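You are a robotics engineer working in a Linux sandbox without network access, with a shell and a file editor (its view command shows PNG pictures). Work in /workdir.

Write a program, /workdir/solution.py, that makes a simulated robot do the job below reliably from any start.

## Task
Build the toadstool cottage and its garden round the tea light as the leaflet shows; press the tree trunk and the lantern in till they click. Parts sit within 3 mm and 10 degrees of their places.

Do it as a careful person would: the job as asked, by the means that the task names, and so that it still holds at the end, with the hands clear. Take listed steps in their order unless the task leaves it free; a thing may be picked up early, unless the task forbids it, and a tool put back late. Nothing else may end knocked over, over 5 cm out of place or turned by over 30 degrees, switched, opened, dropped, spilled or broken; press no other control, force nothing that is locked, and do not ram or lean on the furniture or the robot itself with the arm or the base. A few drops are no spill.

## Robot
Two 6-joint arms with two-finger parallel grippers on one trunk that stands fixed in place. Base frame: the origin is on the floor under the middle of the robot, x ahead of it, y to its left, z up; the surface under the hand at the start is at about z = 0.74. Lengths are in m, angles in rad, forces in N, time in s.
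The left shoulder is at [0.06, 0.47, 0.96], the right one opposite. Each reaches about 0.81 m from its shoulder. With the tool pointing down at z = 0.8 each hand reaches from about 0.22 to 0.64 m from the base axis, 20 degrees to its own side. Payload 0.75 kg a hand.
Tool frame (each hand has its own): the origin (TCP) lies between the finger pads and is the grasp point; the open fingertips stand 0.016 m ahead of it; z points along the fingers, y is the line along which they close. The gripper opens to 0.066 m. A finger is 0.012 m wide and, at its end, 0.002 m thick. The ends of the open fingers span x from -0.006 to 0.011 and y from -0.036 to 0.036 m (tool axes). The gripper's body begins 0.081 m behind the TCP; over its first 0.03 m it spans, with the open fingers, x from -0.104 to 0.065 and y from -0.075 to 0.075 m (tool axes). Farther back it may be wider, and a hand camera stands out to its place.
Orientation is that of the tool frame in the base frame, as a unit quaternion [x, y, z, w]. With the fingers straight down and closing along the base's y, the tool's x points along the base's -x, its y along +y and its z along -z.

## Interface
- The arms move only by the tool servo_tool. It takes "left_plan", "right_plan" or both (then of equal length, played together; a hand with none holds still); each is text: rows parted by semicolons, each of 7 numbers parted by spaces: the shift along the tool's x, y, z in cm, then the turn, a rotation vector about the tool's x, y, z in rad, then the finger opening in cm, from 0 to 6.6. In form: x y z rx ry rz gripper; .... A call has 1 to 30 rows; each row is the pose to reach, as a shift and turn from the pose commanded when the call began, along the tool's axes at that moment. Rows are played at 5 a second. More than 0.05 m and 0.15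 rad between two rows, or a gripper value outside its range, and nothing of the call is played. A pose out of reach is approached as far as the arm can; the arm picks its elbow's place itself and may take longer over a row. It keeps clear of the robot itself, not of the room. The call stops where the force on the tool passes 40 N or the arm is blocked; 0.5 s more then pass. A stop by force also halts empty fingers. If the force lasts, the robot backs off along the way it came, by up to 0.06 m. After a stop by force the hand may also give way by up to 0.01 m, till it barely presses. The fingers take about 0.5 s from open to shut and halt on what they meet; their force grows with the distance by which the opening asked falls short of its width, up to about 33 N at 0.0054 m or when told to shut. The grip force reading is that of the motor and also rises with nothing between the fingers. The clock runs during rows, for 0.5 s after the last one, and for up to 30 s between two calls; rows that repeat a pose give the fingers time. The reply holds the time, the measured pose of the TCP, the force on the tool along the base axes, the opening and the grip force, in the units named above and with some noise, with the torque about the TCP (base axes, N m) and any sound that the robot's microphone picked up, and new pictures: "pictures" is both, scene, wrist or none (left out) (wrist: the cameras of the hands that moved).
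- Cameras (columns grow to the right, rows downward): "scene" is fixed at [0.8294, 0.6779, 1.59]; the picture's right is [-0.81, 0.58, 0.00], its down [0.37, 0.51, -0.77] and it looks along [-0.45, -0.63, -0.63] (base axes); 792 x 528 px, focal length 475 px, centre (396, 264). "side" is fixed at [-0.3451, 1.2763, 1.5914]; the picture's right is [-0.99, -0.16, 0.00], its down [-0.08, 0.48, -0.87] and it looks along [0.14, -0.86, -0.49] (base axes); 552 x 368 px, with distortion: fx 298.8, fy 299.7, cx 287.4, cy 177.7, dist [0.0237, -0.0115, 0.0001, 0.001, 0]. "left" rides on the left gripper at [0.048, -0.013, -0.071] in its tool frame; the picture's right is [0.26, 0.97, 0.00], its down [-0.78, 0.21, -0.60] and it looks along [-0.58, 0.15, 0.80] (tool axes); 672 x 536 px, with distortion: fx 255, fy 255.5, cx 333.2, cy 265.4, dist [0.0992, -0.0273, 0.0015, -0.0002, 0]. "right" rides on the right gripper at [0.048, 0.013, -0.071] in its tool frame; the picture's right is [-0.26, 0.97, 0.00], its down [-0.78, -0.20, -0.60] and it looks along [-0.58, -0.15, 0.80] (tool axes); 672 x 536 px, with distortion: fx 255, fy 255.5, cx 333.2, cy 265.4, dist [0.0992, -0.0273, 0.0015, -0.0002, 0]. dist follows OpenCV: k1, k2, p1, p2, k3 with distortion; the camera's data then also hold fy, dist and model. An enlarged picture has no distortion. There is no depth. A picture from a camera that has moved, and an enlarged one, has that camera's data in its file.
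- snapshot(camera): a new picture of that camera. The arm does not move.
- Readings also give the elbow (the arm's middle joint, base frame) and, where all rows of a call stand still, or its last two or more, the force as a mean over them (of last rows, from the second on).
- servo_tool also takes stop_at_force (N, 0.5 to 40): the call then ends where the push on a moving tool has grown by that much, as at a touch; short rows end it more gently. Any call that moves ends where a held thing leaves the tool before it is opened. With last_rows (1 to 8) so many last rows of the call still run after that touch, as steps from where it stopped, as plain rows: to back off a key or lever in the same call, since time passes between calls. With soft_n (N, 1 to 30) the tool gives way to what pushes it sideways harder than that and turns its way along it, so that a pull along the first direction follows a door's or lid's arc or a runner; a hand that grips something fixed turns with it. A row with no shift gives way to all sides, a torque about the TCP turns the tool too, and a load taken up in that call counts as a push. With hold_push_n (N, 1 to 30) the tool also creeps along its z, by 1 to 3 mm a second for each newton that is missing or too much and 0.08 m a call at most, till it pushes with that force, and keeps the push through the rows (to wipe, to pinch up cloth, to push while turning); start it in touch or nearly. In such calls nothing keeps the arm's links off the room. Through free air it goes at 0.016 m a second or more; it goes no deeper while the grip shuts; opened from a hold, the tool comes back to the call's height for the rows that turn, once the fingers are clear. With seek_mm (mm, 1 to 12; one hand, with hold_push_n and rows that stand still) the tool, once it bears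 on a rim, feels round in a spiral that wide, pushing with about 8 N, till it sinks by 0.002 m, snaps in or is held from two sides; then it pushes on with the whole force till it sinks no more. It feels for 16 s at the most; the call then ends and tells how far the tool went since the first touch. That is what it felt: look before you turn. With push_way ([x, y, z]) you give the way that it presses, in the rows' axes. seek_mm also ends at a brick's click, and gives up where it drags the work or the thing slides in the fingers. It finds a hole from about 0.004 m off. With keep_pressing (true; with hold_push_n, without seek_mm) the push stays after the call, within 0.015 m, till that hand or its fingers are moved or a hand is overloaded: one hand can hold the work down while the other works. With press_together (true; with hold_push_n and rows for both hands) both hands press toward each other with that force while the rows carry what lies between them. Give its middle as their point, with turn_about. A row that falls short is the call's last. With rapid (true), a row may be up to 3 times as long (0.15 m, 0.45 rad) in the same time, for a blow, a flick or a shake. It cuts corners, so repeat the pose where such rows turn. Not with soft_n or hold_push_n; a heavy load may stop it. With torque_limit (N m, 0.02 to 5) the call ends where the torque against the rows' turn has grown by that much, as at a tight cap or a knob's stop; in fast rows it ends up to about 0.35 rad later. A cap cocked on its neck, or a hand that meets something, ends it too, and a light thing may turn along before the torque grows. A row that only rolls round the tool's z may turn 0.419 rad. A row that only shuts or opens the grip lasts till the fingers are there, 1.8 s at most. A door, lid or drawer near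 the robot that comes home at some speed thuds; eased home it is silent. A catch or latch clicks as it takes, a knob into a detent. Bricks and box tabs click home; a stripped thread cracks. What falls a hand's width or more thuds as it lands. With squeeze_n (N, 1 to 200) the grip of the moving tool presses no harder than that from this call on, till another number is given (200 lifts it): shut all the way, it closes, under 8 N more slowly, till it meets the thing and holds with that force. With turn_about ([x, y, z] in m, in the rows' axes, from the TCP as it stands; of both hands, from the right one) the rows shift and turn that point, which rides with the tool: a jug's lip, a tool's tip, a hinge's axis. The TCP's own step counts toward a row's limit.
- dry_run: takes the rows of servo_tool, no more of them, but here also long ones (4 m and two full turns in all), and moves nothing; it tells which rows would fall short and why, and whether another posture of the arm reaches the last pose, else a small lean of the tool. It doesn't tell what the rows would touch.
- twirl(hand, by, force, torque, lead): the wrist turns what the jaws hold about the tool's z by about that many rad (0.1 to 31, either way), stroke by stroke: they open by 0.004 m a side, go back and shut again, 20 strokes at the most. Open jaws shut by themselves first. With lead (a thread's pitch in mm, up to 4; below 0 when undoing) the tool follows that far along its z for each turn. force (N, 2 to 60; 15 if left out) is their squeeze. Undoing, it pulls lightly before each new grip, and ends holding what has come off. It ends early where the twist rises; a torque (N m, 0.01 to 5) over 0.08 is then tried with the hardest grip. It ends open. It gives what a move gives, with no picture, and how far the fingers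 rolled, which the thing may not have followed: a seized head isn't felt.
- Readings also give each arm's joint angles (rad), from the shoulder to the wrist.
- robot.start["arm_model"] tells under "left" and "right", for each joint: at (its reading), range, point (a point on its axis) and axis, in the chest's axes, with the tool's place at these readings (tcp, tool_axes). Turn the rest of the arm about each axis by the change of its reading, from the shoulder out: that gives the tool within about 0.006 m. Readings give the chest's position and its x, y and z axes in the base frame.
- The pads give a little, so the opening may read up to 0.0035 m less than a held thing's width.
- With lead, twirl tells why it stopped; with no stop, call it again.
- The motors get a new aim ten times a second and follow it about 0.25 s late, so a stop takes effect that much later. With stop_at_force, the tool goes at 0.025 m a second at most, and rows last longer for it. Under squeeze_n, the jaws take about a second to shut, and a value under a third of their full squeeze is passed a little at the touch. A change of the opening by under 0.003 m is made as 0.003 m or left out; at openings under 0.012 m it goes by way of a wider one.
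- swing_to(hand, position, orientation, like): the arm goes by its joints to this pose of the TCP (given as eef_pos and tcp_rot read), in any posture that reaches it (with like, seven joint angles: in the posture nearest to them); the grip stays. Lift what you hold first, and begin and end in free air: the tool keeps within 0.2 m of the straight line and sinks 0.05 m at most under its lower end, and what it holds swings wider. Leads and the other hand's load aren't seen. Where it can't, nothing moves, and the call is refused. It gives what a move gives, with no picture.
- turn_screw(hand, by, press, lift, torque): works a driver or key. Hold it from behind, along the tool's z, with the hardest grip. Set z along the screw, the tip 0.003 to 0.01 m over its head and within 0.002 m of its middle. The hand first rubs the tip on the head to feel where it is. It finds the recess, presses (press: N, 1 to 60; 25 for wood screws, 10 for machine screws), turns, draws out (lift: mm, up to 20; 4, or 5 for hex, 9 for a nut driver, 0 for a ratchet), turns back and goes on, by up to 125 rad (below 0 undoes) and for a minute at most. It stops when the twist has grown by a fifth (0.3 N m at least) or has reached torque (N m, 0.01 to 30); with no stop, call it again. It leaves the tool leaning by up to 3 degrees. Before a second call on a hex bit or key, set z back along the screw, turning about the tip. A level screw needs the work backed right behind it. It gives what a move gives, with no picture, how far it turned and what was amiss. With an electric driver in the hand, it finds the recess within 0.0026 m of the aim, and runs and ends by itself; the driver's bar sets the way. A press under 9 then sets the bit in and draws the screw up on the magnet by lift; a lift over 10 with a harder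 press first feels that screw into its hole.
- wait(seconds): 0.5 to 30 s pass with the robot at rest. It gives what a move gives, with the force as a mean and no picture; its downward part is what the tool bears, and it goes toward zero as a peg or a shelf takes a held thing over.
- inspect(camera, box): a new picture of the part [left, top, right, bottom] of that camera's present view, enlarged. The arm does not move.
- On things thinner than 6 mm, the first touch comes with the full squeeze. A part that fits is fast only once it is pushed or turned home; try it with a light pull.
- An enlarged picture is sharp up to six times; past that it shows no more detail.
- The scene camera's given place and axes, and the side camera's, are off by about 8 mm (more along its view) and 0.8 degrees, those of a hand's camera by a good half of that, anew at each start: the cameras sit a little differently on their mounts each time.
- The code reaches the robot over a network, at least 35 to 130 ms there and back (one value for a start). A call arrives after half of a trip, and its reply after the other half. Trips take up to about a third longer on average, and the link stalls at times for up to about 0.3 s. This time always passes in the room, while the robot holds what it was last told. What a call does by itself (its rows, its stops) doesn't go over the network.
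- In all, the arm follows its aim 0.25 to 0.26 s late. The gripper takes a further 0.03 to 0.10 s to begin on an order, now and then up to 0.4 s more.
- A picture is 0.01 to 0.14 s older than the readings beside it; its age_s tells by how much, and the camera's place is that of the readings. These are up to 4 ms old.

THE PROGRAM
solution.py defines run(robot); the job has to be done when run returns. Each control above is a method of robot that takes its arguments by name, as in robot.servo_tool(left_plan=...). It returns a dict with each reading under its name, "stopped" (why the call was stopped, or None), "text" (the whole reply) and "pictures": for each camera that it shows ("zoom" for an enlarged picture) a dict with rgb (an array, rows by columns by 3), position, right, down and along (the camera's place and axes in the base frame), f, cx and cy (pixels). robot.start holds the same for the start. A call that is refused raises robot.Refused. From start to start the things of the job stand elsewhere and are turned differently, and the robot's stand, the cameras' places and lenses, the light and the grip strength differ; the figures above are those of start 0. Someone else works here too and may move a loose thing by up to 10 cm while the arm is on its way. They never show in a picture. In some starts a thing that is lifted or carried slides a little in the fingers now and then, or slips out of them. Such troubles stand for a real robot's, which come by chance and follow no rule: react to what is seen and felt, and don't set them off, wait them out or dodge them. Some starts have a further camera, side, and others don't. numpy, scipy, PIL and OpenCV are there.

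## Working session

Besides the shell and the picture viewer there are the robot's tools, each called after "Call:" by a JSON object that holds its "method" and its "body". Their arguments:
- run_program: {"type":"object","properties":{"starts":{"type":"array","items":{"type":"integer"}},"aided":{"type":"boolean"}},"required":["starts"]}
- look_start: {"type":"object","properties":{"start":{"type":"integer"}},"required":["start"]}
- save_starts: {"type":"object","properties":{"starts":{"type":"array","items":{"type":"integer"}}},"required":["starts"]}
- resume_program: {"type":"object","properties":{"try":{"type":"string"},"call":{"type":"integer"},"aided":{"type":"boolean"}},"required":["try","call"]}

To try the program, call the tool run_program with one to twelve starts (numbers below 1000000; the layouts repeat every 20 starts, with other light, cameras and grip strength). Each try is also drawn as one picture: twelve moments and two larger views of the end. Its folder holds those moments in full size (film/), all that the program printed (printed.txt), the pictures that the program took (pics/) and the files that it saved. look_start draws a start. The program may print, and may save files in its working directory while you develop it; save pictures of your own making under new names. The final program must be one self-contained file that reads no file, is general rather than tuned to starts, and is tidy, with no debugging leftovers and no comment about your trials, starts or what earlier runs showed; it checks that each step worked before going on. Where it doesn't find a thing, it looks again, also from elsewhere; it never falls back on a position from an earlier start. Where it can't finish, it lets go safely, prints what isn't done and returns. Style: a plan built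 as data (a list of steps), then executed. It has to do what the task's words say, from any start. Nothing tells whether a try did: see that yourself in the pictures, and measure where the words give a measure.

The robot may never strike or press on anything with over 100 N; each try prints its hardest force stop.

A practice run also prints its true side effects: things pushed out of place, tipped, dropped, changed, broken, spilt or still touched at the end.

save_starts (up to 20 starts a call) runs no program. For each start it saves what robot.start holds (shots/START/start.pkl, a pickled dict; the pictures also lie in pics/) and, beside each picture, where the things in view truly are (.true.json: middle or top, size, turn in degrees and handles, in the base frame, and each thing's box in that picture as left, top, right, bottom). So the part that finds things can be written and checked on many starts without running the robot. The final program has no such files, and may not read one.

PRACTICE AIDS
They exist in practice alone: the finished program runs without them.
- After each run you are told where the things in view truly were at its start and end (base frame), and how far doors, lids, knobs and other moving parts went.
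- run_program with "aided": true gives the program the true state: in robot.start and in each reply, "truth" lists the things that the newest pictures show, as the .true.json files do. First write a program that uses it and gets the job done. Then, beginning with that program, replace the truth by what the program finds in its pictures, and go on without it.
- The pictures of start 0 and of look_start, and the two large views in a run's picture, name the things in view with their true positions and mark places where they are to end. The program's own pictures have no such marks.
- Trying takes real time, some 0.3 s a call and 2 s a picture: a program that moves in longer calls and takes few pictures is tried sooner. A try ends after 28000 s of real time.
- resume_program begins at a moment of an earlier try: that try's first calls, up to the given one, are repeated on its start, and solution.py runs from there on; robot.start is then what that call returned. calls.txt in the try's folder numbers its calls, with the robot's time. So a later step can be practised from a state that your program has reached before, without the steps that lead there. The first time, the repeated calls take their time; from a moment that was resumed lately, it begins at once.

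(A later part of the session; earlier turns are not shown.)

```bash
cd /workdir && ls -la . src dev && cat src/a_geom.py src/b_shape.py
```

```text
.:
total 80
drwxr-xr-x  8 agent agent  4096 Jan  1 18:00 .
drwxr-xr-x 22 root  root   4096 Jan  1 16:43 ..
drwxr-xr-x  2 agent agent  4096 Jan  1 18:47 dev
drwxr-xr-x  2 agent agent  4096 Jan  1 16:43 pics
drwxr-xr-x 15 agent agent  4096 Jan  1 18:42 runs
drwxr-xr-x 22 agent agent  4096 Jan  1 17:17 shots
-rw-r--r--  1 agent agent 47002 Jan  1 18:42 solution.py
drwxr-xr-x  2 agent agent  4096 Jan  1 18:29 src
drwxr-xr-x  3 agent agent  4096 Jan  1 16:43 start0

dev:
total 22940
drwxr-xr-x 2 agent agent     4096 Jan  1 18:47 .
drwxr-xr-x 8 agent agent     4096 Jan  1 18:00 ..
-rw-r--r-- 1 agent agent    34384 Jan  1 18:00 V.pkl
-rw-r--r-- 1 agent agent 21562526 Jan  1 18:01 ba.pkl
-rw-r--r-- 1 agent agent  1790838 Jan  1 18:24 col.pkl
-rw-r--r-- 1 agent agent     2806 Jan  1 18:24 colstats.py
-rw-r--r-- 1 agent agent     4388 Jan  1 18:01 dims.py
-rw-r--r-- 1 agent agent     2528 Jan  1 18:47 dims2.py
-rw-r--r-- 1 agent agent     1188 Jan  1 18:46 fingers.py
-rw-r--r-- 1 agent agent     3067 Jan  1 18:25 lib.py
-rw-r--r-- 1 agent agent      989 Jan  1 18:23 locshots.py
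-rw-r--r-- 1 agent agent      950 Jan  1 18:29 logs.py
-rw-r--r-- 1 agent agent      307 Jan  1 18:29 mk.py
-rw-r--r-- 1 agent agent      922 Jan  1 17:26 mont.py
-rw-r--r-- 1 agent agent     9013 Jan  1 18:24 shots.pkl
-rw-r--r-- 1 agent agent     1663 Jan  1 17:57 showv.py
-rw-r--r-- 1 agent agent     1313 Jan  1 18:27 t_cal.py
-rw-r--r-- 1 agent agent     1208 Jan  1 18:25 t_fit.py
-rw-r--r-- 1 agent agent      626 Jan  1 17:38 tile.py
-rw-r--r-- 1 agent agent     3781 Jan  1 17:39 x_common.py
-rw-r--r-- 1 agent agent     5785 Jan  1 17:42 x_grid.py
-rw-r--r-- 1 agent agent      789 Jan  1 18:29 x_log.py

src:
total 64
drwxr-xr-x 2 agent agent 4096 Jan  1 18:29 .
drwxr-xr-x 8 agent agent 4096 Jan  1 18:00 ..
-rw-r--r-- 1 agent agent 1968 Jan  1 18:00 a_geom.py
-rw-r--r-- 1 agent agent 7554 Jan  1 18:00 b_shape.py
-rw-r--r-- 1 agent agent 8562 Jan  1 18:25 c_view.py
-rw-r--r-- 1 agent agent 5343 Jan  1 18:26 d_parts.py
-rw-r--r-- 1 agent agent 6687 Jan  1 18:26 e_fit.py
-rw-r--r-- 1 agent agent 7822 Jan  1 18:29 f_kinematics.py
-rw-r--r-- 1 agent agent 5691 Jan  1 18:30 h_arm.py
import copy
from dataclasses import dataclass

import cv2
import numpy as np
from scipy.spatial import ConvexHull
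from scipy.spatial.transform import Rotation

MM = 0.001
DEG = np.pi / 180
UP = np.array([0.0, 0.0, 1.0])


# ---------------------------------------------------------------- rigid motions

def norm(v):
    return np.linalg.norm(v, axis=-1)


def unit(v):
    v = np.asarray(v, float)
    return v / np.maximum(norm(v), 1e-12)[..., None]


def turn(vector):
    return cv2.Rodrigues(np.asarray(vector, float))[0]


def turn_vector(R):
    return Rotation.from_matrix(R).as_rotvec()


def angle_between(a, b):
    return np.arccos(np.clip(np.sum(unit(a) * unit(b), axis=-1), -1, 1))


def rot_x(a):
    return turn([a, 0, 0])


def rot_y(a):
    return turn([0, a, 0])


def rot_z(a):
    return turn([0, 0, a])


def shortest_turn(a, b):
    """The least rotation that takes direction a to direction b."""
    axis = np.cross(a, b)
    if norm(axis) < 1e-9:
        axis = np.cross(a, [0.6, 0.48, 0.64])
    return turn(unit(axis) * angle_between(a, b))


def pose(R=None, p=(0, 0, 0)):
    T = np.eye(4)
    if R is not None:
        T[:3, :3] = R
    T[:3, 3] = p
    return T


def inverse(T):
    return pose(T[:3, :3].T, -T[:3, :3].T @ T[:3, 3])


def apply(T, points):
    return np.asarray(points) @ T[:3, :3].T + T[:3, 3]


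def shifted(T, shift):
    return pose(T[:3, :3], T[:3, 3] + shift)


def nudged(T, step):
    """T turned about its own origin by step[:3] and shifted by step[3:], both in world axes."""
    return pose(turn(step[:3]) @ T[:3, :3], T[:3, 3] + step[3:])


def difference(T, T0):
    """The step that nudges T0 to T."""
    return np.r_[turn_vector(T[:3, :3] @ T0[:3, :3].T), T[:3, 3] - T0[:3, 3]]


def certainty(turn_sigma, shift_sigma):
    """Information matrix of a pose that is known to these standard deviations."""
    return np.diag(np.r_[np.ones(3) / np.square(turn_sigma), np.ones(3) / np.square(shift_sigma)])


# ---------------------------------------------------------------- shapes: unions of convex pieces

@dataclass
class Piece:
    colour: str
    points: np.ndarray
    normals: np.ndarray = None      # of the planes that bound it; a flat mark has none
    facing: np.ndarray = None       # a flat mark shows only to this side

    def moved(self, R=None, p=(0, 0, 0)):
        R = np.eye(3) if R is None else R
        return Piece(self.colour, self.points @ R.T + p,
                     *(None if v is None else v @ R.T for v in (self.normals, self.facing)))


def circle(count):
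    a = np.arange(count) * 2 * np.pi / count
    return np.c_[np.cos(a), np.sin(a)]


def hull_normals(points):
    normals = ConvexHull(points).equations[:, :3]
    return normals[np.unique(np.round(normals, 2) + 0.0, axis=0, return_index=True)[1]]


def rounded(corners, steps=3):
    """A profile from corners (radius, height, fillet), each fillet replaced by a curve."""
    c = np.array(corners, float)
    around = np.vstack([[0, c[0, 1]], c[:, :2], [0, c[-1, 1]]])
    out = []
    for before, corner, after, fillet in zip(around, around[1:], around[2:], c[:, 2]):
        a, b = corner + unit(before - corner) * fillet, corner + unit(after - corner) * fillet
        for t in np.linspace(0, 1, steps + 1) if fillet else [0]:
            weights = np.array([(1 - t) ** 2, 1.414 * t * (1 - t), t * t])
            out.append(weights @ [a, corner, b] / weights.sum())
    return np.array(out)


def lathe(colour, corners, stretch=0, count=40):
    """A convex body of revolution about z; stretch draws its two halves apart along y."""
    def spin(profile, n):
        ring = circle(n)
        points = np.vstack([np.c_[ring * r, np.full(n, z)] for r, z in profile])
        return np.vstack([points + [0, stretch, 0], points - [0, stretch, 0]]) if stretch else points
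    profile = rounded(corners)
    return Piece(colour, spin(profile, count), hull_normals(spin(rounded(corners, 1), 12 + 8 * (profile[:, 0].max() > 20))))


def block(colour, low, high, fillet=0.0):
    """A box with rounded edges."""
    signs = np.array([[x, y, z] for x in (-1, 1) for y in (-1, 1) for z in (-1, 1)])
    ball = unit([[x, y, z] for x in (0, 0.5, 1) for y in (0, 0.5, 1) for z in (0, 0.5, 1) if max(x, y, z) == 1])
    middle, half = (np.add(low, high)) / 2, np.abs(np.subtract(high, low)) / 2
    corner = half - fillet + (ball * fillet if fillet else np.zeros((1, 3)))
    sides = [v for v in np.ndindex(3, 3, 3) if 0 < np.abs(np.subtract(v, 1)).sum() <= (2 if fillet else 1)]
    return Piece(colour, middle + (signs[:, None] * corner).reshape(-1, 3), unit(np.subtract(sides, 1)))


def solid(colour, points):
    points = np.array(points, float)
    return Piece(colour, points, hull_normals(points))


def mark(colour, outline):
    """A flat convex mark in the plane z = 0 that faces up."""
    return Piece(colour, np.c_[outline, np.zeros(len(outline))], facing=UP)


def disc(colour, radius):
    return mark(colour, circle(24) * radius)


class Shape:
    """A rigid thing, given by pieces in millimetres and kept in metres."""

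    def __init__(self, pieces):
        self.pieces = pieces
        self.colours = np.array([p.colour for p in pieces])
        self.points = np.vstack([p.points for p in pieces]) * MM
        self.bounds = np.cumsum([0] + [len(p.points) for p in pieces])
        self.solids = np.array([i for i, p in enumerate(pieces) if p.normals is not None])
        bodies = [pieces[i] for i in self.solids]
        self.normals = np.vstack([p.normals for p in bodies])
        self.offsets = np.concatenate([(p.points @ p.normals.T).max(0) for p in bodies]) * MM
        self.first_plane = np.cumsum([0] + [len(p.normals) for p in bodies])[:-1]
        self.low, self.high = self.points.min(0), self.points.max(0)
        self.centre = (self.low + self.high) / 2
        self.radius = norm(self.points - self.centre).max()

    def distance(self, points):
        """A lower bound of each point's distance from the shape, negative inside."""
        return np.maximum.reduceat(points @ self.normals.T - self.offsets, self.first_plane, axis=1).min(1)

    def entries(self, eye, points):
        """For each ray from the eye through a point and each solid piece: where it enters (1 at the point), or inf."""
        slope = ((points - eye) @ self.normals.T).astype(np.float32)
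        slope[slope == 0] = 1e-12
        t = (self.offsets - self.normals @ eye).astype(np.float32) / slope
        enter = np.maximum.reduceat(np.where(slope < 0, t, 0), self.first_plane, axis=1)
        leave = np.minimum.reduceat(np.where(slope > 0, t, np.inf), self.first_plane, axis=1)
        return np.where(enter < leave, enter, np.inf)

    def outline(self, T, spacing):
        """Points on the visible outlines of the pieces; T is the shape's pose in the camera's frame.

        Gives the points, the outward normals of their planes of sight (both in the shape's frame), each
        point's piece, and the piece that shows beside it (-1 for the background).
        """
        seen = apply(T, self.points)
        flat = (seen[:, :2] / np.maximum(seen[:, 2:], 1e-3)).astype(np.float32)
        eye = inverse(T)[:3, 3]
        first, second, share, owner = [], [], [], []
        for i, piece in enumerate(self.pieces):
            lo, hi = self.bounds[i:i + 2]
            if piece.facing is not None and piece.facing @ unit(eye - self.points[lo]) < 0.25:
                continue
            a = lo + cv2.convexHull(flat[lo:hi] * 1000, returnPoints=False)[:, 0]
            b = np.roll(a, -1)
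            ends = np.cumsum(norm(flat[b] - flat[a]))
            count = int(np.clip(ends[-1] / spacing, 8, 160))
            along = (np.arange(count) + 0.5) / count * ends[-1]
            k = np.minimum(np.searchsorted(ends, along), len(a) - 1)
            first.append(a[k])
            second.append(b[k])
            share.append(1 - (ends[k] - along) / np.maximum(norm(flat[b[k]] - flat[a[k]]), 1e-9))
            owner.append(np.full(count, i))
        first, second, share, owner = map(np.concatenate, (first, second, share, owner))
        edge = self.points[second] - self.points[first]
        points = self.points[first] + edge * share[:, None]
        outward = unit(np.cross(edge, points - eye))
        entry = self.entries(eye, points + outward * 0.4 * MM)
        entry[owner[:, None] == self.solids] = np.inf
        nearest = entry.min(1)
        beside = np.where(np.isfinite(nearest), self.solids[entry.argmin(1)], -1)
        is_mark = ~np.isin(owner, self.solids)
        hidden = (nearest - 1) * norm(points - eye) < np.where(is_mark, -4 * MM, -0.5 * MM)
        keep = ~hidden & ((beside < 0) | (self.colours[beside] != self.colours[owner]))
        return points[keep], outward[keep], owner[keep], beside[keep], (first[keep], second[keep], share[keep])


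class Body:
    """A shape at a pose in the world."""

    def __init__(self, shape, T):
        self.shape, self.T = shape, T

    @property
    def centre(self):
        return apply(self.T, self.shape.centre)

    def hides(self, eye, points):
        rays = points - eye
        t = np.clip(np.sum((self.centre - eye) * rays, 1) / np.sum(rays * rays, 1), 0, 1)
        near = norm(eye + rays * t[:, None] - self.centre) < self.shape.radius
        if near.any():
            back = inverse(self.T)
            entry = self.shape.entries(apply(back, eye), apply(back, points[near])).min(1)
            near[near] = (entry - 1) * norm(rays[near]) < -1.0 * MM
        return near
```

```bash
cd /workdir && cat src/c_view.py src/d_parts.py
```

```text
# ---------------------------------------------------------------- pictures
# The world frame lies in the top of the cutting mat, along the lines of its grid.

CELL = 10 * MM


def given_pose(picture):
    axes = np.array([picture["right"], picture["down"], picture["along"]]).T
    return pose(Rotation.from_matrix(axes).as_matrix(), picture["position"])


class View:
    """A picture and the pose T of its camera."""

    def __init__(self, picture, T):
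        self.rgb, self.T = picture["rgb"], T
        self.size = np.array(self.rgb.shape[1::-1])
        self.lens = picture.get("dist")
        self.focal = np.array([picture["f"], picture.get("fy", picture["f"])])
        self.middle = np.array([picture["cx"], picture["cy"]]) - ((0.4, 0.0) if self.lens is None else 0.4)
        self.balance = np.ones(3)       # gains that bring the mat to its usual colour
        self.screens = []               # bodies that hide things in this picture alone: the robot's fingers
        self.blurs = {}

    def blurred(self, step):
        """The picture, smooth enough to be sampled every so many pixels."""
        level = int(np.clip(np.round(np.log2(step / 0.7)), 0, 3))
        if level not in self.blurs:
            self.blurs[level] = cv2.GaussianBlur(self.rgb.astype(np.float32), (0, 0), (0.6, 0.9, 1.6, 3.0)[level])
        return self.blurs[level]

    @property
    def eye(self):
        return self.T[:3, 3]

    def pixels(self, seen):
        """Where points in the camera's frame show."""
        depth = np.maximum(seen[..., 2], 1e-4)
        x, y = seen[..., 0] / depth, seen[..., 1] / depth
        if self.lens is not None:
            k1, k2, p1, p2, k3 = self.lens
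            r2 = np.minimum(x * x + y * y, 3.2)
            k = 1 + r2 * (k1 + r2 * (k2 + r2 * k3))
            x, y = x * k + 2 * p1 * x * y + p2 * (r2 + 2 * x * x), y * k + p1 * (r2 + 2 * y * y) + 2 * p2 * x * y
        return np.clip(np.stack([x, y], -1) * self.focal + self.middle, -9999, 9999)

    def project(self, points):
        return self.pixels((points - self.eye) @ self.T[:3, :3])

    def shows(self, pixels, margin=2):
        return ((pixels >= margin) & (pixels <= self.size - 1 - margin)).all(-1)

    def rays(self, pixels):
        flat = (np.reshape(pixels, (-1, 2)) - self.middle) / self.focal
        if self.lens is not None:
            flat = cv2.undistortPointsIter(flat[:, None], np.eye(3), np.array(self.lens), None, None, (3, 30, 1e-7))[:, 0]
        return unit(np.c_[flat, np.ones(len(flat))] @ self.T[:3, :3].T)

    def on_level(self, pixels, z):
        rays = self.rays(pixels)
        return self.eye + rays * ((z - self.eye[2]) / np.minimum(rays[:, 2], -1e-3))[:, None]

    def level_map(self, xs, ys, z):
        """The pixel of each point of a level raster; rows follow xs and columns ys."""
        R = self.T[:3, :3].astype(np.float32)
        seen = (np.float32(xs - self.eye[0])[:, None, None] * R[0] + np.float32(ys - self.eye[1])[:, None] * R[1]
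                + np.float32(z - self.eye[2]) * R[2])
        return self.pixels(seen).astype(np.float32)


def sample(image, pixels, method=cv2.INTER_LINEAR):
    return cv2.remap(image, np.asarray(pixels, np.float32), None, method, borderMode=cv2.BORDER_REPLICATE)


# ---------------------------------------------------------------- where a camera is, from the grid of the mat

def grid_marks(view):
    """Points on the grid's lines as the view's present pose lays them out.

    Columns: x, y, the axis across the line, pixels per millimetre across it, the mat's colour beside it.
    """
    xs, ys = (view.eye[k] + np.arange(-0.45, 0.45, CELL) for k in (0, 1))
    coarse = view.level_map(xs, ys, 0)
    scale = np.maximum(norm(np.gradient(coarse, axis=0)), norm(np.gradient(coarse, axis=1))) / 10
    sharp = view.shows(coarse) & (scale > 0.6)
    sharp &= sample(view.rgb, coarse, cv2.INTER_NEAREST).sum(2) > 150
    if sharp.sum() < 4:
        return np.zeros((0, 7))
    step, i, j = 0.4 * MM, *np.nonzero(sharp)
    lines = [np.arange(v[k.min()] - CELL, v[k.max()] + CELL, step) for v, k in ((xs, i), (ys, j))]
    image, shrink = view.rgb.astype(np.float32), np.median(scale[sharp]) * 0.4
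    if shrink > 1.5:
        image = cv2.GaussianBlur(image, (0, 0), 0.35 * shrink)
    found = []
    for axis in (0, 1):
        across, along = lines[axis], lines[1 - axis][::2]
        pixels = view.level_map(across, along, 0) if axis == 0 else view.level_map(along, across, 0).swapaxes(0, 1)
        colour = cv2.GaussianBlur(sample(image, pixels, cv2.INTER_CUBIC), (0, 0), sigmaX=1.1, sigmaY=1.0)[:, ::3]
        pixels, along = pixels[:, ::3], along[::3]
        light = np.log(colour.sum(2).clip(30))
        middle, before, after, beside = light[6:-6], light[:-12], light[12:], (colour[:-12] + colour[12:]) / 2
        ridge, bend = middle - np.maximum(before, after), 2 * middle - light[4:-8] - light[8:-4]
        red, green, blue = np.moveaxis(beside, 2, 0)
        good = (ridge > 0.025) & (np.abs(before - after) < 0.8 * ridge) & view.shows(pixels[6:-6], 5)
        good &= (blue > 0.97 * red) & (blue > 0.95 * green) & (blue < 1.6 * red) & (red + green + blue > 150)
        i, j = np.nonzero(good[1:-1] & (bend[1:-1] > bend[:-2]) & (bend[1:-1] >= bend[2:]))
        a, b, c = bend[i, j], bend[i + 1, j], bend[i + 2, j]
        place = np.c_[across[i + 7] + step * 0.5 * (a - c) / (a - 2 * b + c - 1e-9), along[j]]
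        tangent = unit(pixels[i + 7, np.minimum(j + 1, len(along) - 1)] - pixels[i + 7, np.maximum(j - 1, 0)])
        normal = pixels[i + 8, j] - pixels[i + 7, j]
        sharpness = np.abs(tangent[:, 0] * normal[:, 1] - tangent[:, 1] * normal[:, 0]) * MM / step
        marks = np.c_[place[:, ::1 - 2 * axis], np.full(len(i), axis), sharpness, beside[i + 1, j]]
        found.append(marks[sharpness > 0.55])
    marks = np.vstack(found)
    return marks[np.random.default_rng(0).permutation(len(marks))[:4000]]


def fit_grid(view, doubt):
    """The camera's pose from the grid, up to whole cells: (pose, information, the mat's colour), or None.

    The fit starts in the clearest patch and takes in marks as soon as it can tell which line they lie on.
    doubt gives the standard deviations of the view's present turn and height.
    """
    marks = grid_marks(view)
    axis, rows = marks[:, 2].astype(int), np.arange(len(marks))
    if min((axis == 0).sum(), (axis == 1).sum()) < 25:
        return None
    sights = np.c_[marks[:, :2], np.zeros(len(marks))] - view.eye
    noise = np.hypot(0.06 * MM, 0.2 * MM / marks[:, 3])
    patch = np.unique(np.floor(marks[:, :2] / 0.03), axis=0, return_inverse=True)[1].ravel()
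    phase = np.zeros((patch.max() + 1, 2), complex)
    np.add.at(phase, (patch, axis), np.exp(2j * np.pi * marks[rows, axis] / CELL) * np.minimum(marks[:, 3], 1.5))
    prior, best = certainty(doubt[0], np.array([0.02, 0.02, doubt[1]])), None
    for seed in np.argsort(-np.abs(phase).min(1))[:4]:
        T = first = pose(p=view.eye - np.r_[np.angle(phase[seed]) / (2 * np.pi) * CELL, 0])
        spread = np.where(patch == seed, 0, 1.0)
        for round_ in range(14):
            rays = sights @ T[:3, :3].T
            reach = rays * (-T[2, 3] / rays[:, 2])[:, None]
            miss = (T[axis, 3] + reach[rows, axis] + CELL / 2) % CELL - CELL / 2
            slope = np.eye(3)[axis] - np.outer(rays[rows, axis] / rays[:, 2], UP)
            J = np.c_[np.cross(reach, slope), slope]
            if round_:
                spread = np.sum(J @ covariance * J, 1)
            loose = noise ** 2 + 4 * spread + (round_ < 4) * (1.2 * MM * 0.55 ** round_) ** 2
            weight = 0.2 * (spread < (0.6 * MM) ** 2) / noise ** 2 / (1 + miss ** 2 / (4 * loose)) ** 2
            information = J.T @ (J * weight[:, None])
            covariance = np.linalg.inv(information + prior)
            step = -covariance @ (J.T @ (weight * miss) + prior @ difference(T, first))
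            T = nudged(T, step)
            if round_ > 4 and np.abs(step[3:]).max() < 0.003 * MM:
                break
        fits = np.abs(miss) < 2.5 * noise + 0.1 * MM
        share = min(fits[axis == 0].mean(), fits[axis == 1].mean())
        if best is None or share > best[0]:
            best = share, T, information, np.median(marks[fits, 4:], axis=0) if fits.any() else None
        if share > 0.7:
            break
    share, T, information, colour = best
    cells = np.r_[np.round((view.eye - T[:3, 3])[:2] / CELL), 0]
    return (pose(T[:3, :3] @ view.T[:3, :3], T[:3, 3] + cells * CELL), information, colour) if share > 0.55 else None

# ---------------------------------------------------------------- the kit, in millimetres from the middle of each foot

LAWN_TOP = 20.0
PLINTH = np.array([12.0, 24.0])
TREE_HOLE, LANTERN_HOLE = (20.0, -54.0), (-26.0, -62.0)
FENCE_PLACES = [((-34.0, 62.0), -28 * DEG), ((-42.0, -18.0), 0.0)]
SPOT_LEAN = 24 * DEG


def ring_of(piece, count):
    return [piece.moved(rot_z(2 * np.pi * k / count)) for k in range(count)]


def hole(radius, x, y, z):
    return disc("hole", radius).moved(p=(x, y, z))


def base_shape():
    fence_holes = [np.r_[place, 0] + rot_z(yaw) @ [0, y, 0] for place, yaw in FENCE_PLACES for y in (-14, 14)]
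    stones = [(-27, 24, 0.0), (-38, 22, 0.31), (-49, 25, -0.16)]
    return Shape([lathe("brown", [(61, 0, 0), (61, 8.6, 1)], 35, 64), lathe("lawn", [(58, 8, 0), (58, LAWN_TOP, 3.9)], 35, 64),
                  block("stone", (*(PLINTH - 20.3), 17), (*(PLINTH + 20.3), 26), 2)]
                 + [hole(2.32, x, y, 19.2) for x, y, _ in fence_holes]
                 + [hole(2.82, *place, 19.2) for place in (TREE_HOLE, LANTERN_HOLE)]
                 + [mark("stone", circle(24) * (4.1, 6.8)).moved(rot_z(yaw), (x, y, 20.4)) for x, y, yaw in stones])


def light_shape():
    return Shape([lathe("white", [(15, 0, 0.3), (15, 16.4, 0.7)]),
                  lathe("flame", [(2.14, 16.4, 0), (3.9, 22, 0), (2.85, 26.6, 0), (0.68, 31.1, 0)], count=16)])


def wall_shape():
    """The door's slot faces -x, the windows' slots face along y."""
    def side(slot, sill):
        return [block("cream", (21, -28.1, 0), (28.1, 28.1, sill), 1.5),
                block("cream", (21, slot, 0), (28.1, 28.1, 50), 1.5), block("cream", (21, -slot, 0), (28.1, -28.1, 50), 1.5)]
    sides = [side(0, 50)[:1], side(10, 22), side(11.1, 6.4), side(10, 22)]
    return Shape([piece.moved(rot_z(k * 90 * DEG)) for k, pieces in enumerate(sides) for piece in pieces])


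def panel(colour, half_width, core, height):
    """Two faces, square to x, with a groove between them for the wall."""
    face = block(colour, (4.05, -half_width, 0), (7, half_width, height), 1.1)
    return ring_of(face, 2) + [block(colour, (-4.5, -core, 0), (4.5, core, height), 0.4)]


def on_face(piece, y, z):
    return piece.moved(rot_y(90 * DEG) @ rot_z(90 * DEG), (7.3, y, z))


def door_shape():
    return Shape(panel("brown", 14, 10.4, 35.5) + [on_face(mark("yellow", circle(24) * (5, 4)), 0, 27)])


def window_shape():
    pane = mark("yellow", np.array([(-1, -1), (1, -1), (1, 1), (-1, 1)]) * (4.0, 3.0))
    panes = [piece for y in (-5.2, 5.2) for z in (6, 14.5) for piece in ring_of(on_face(pane, y, z), 2)]
    return Shape(panel("blue", 13, 9.4, 20.5) + panes)


def roof_shape():
    profile = [(45.4, 0), (46.1, 2.5), (45.45, 7), (43, 13), (38.1, 19), (31.5, 24), (23.4, 28), (7, 31)]
    return Shape([lathe("red", [(r, z, 0) for r, z in profile], count=56), lathe("brown", [(7.5, 30, 0), (7.5, 50, 0.8)], count=24)]
                 + ring_of(disc("hole", 2.4).moved(rot_y(SPOT_LEAN), (26.5, 0, 25.6)), 4))


def peg(colour, radius, length):
    return lathe(colour, [(radius - 0.9, 0, 0), (radius, 1.3, 0), (radius, length, 0)], count=16)


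def spot_shape():
    return Shape([peg("wood", 1.96, 12), lathe("white", [(8.3, 11.75, 1.76), (8.3, 20.1, 2.98)], count=32)])


def trunk_shape():
    return Shape([peg("wood", 2.5, 11.5), lathe("brown", [(7.7, 11, 0.5), (6.7, 30.9, 0.5)], count=24),
                  lathe("wood", [(2, 30, 0), (2, 71.5, 0), (1.06, 72.8, 0)], count=16)])


def tier_shape(colour, skirt, cone, lobe, bore):
    """skirt: radius and height of the solid foot; lobe: how far the nine lobes reach, their radius and height."""
    reach, radius, height = lobe
    lobes = ring_of(lathe(colour, [(radius, 0, 1), (radius, height, 2.5)], count=16).moved(p=(reach - radius, 0, 0)), 9)
    pieces = [lathe(colour, [(skirt[0], 0, 1), (*skirt, 2)], count=27), lathe(colour, [(r, z, 0) for r, z in cone], count=27)]
    return Shape(pieces + lobes + ([hole(2.6, 0, 0, cone[-1][1] - 0.4)] if bore else []))


def fence_shape():
    """It runs along y."""
    posts = [block("white", (-3.57, y - 4.36, 9.3), (3.57, y + 4.36, 36.2), 2.7) for y in (-14, 0, 14)]
    rails = [block("white", (-2, -19.95, z - 2.24), (2, 19.95, z + 2.24), 1) for z in (17.3, 27.4)]
    return Shape(posts + rails + [peg("wood", 1.96, 10).moved(p=(0, y, 0)) for y in (-14, 14)])


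def lantern_shape():
    return Shape([peg("wood", 2.5, 11.5), lathe("dark", [(6.07, 11.15, 0.5), (6.07, 16.3, 1.5)], count=24),
                  lathe("dark", [(3.2, 16, 0), (3.2, 38.5, 0)], count=16),
                  lathe("yellow", [(6.36, 38.1, 0.5), (6.97, 51.4, 0)], count=24),
                  lathe("dark", [(8.6, 51.4, 0.3), (2.6, 57.2, 0)], count=24)])


SHAPES = {
    "base": base_shape(), "tea light": light_shape(), "wall": wall_shape(), "door": door_shape(), "window": window_shape(),
    "roof": roof_shape(), "spot": spot_shape(), "trunk": trunk_shape(), "fence": fence_shape(), "lantern": lantern_shape(),
    "large tier": tier_shape("dark green", (22, 8), [(19, 8), (13.7, 14), (5, 16)], (23.4, 7.6, 8.2), True),
    "medium tier": tier_shape("green", (17, 8), [(14.5, 7), (11.2, 12), (5, 15)], (18.35, 5.25, 8.3), True),
    "small tier": tier_shape("light green", (12.25, 6.2), [(11.4, 7), (6.52, 17), (2.8, 25)], (13.5, 3.7, 6.8), False),
}
```

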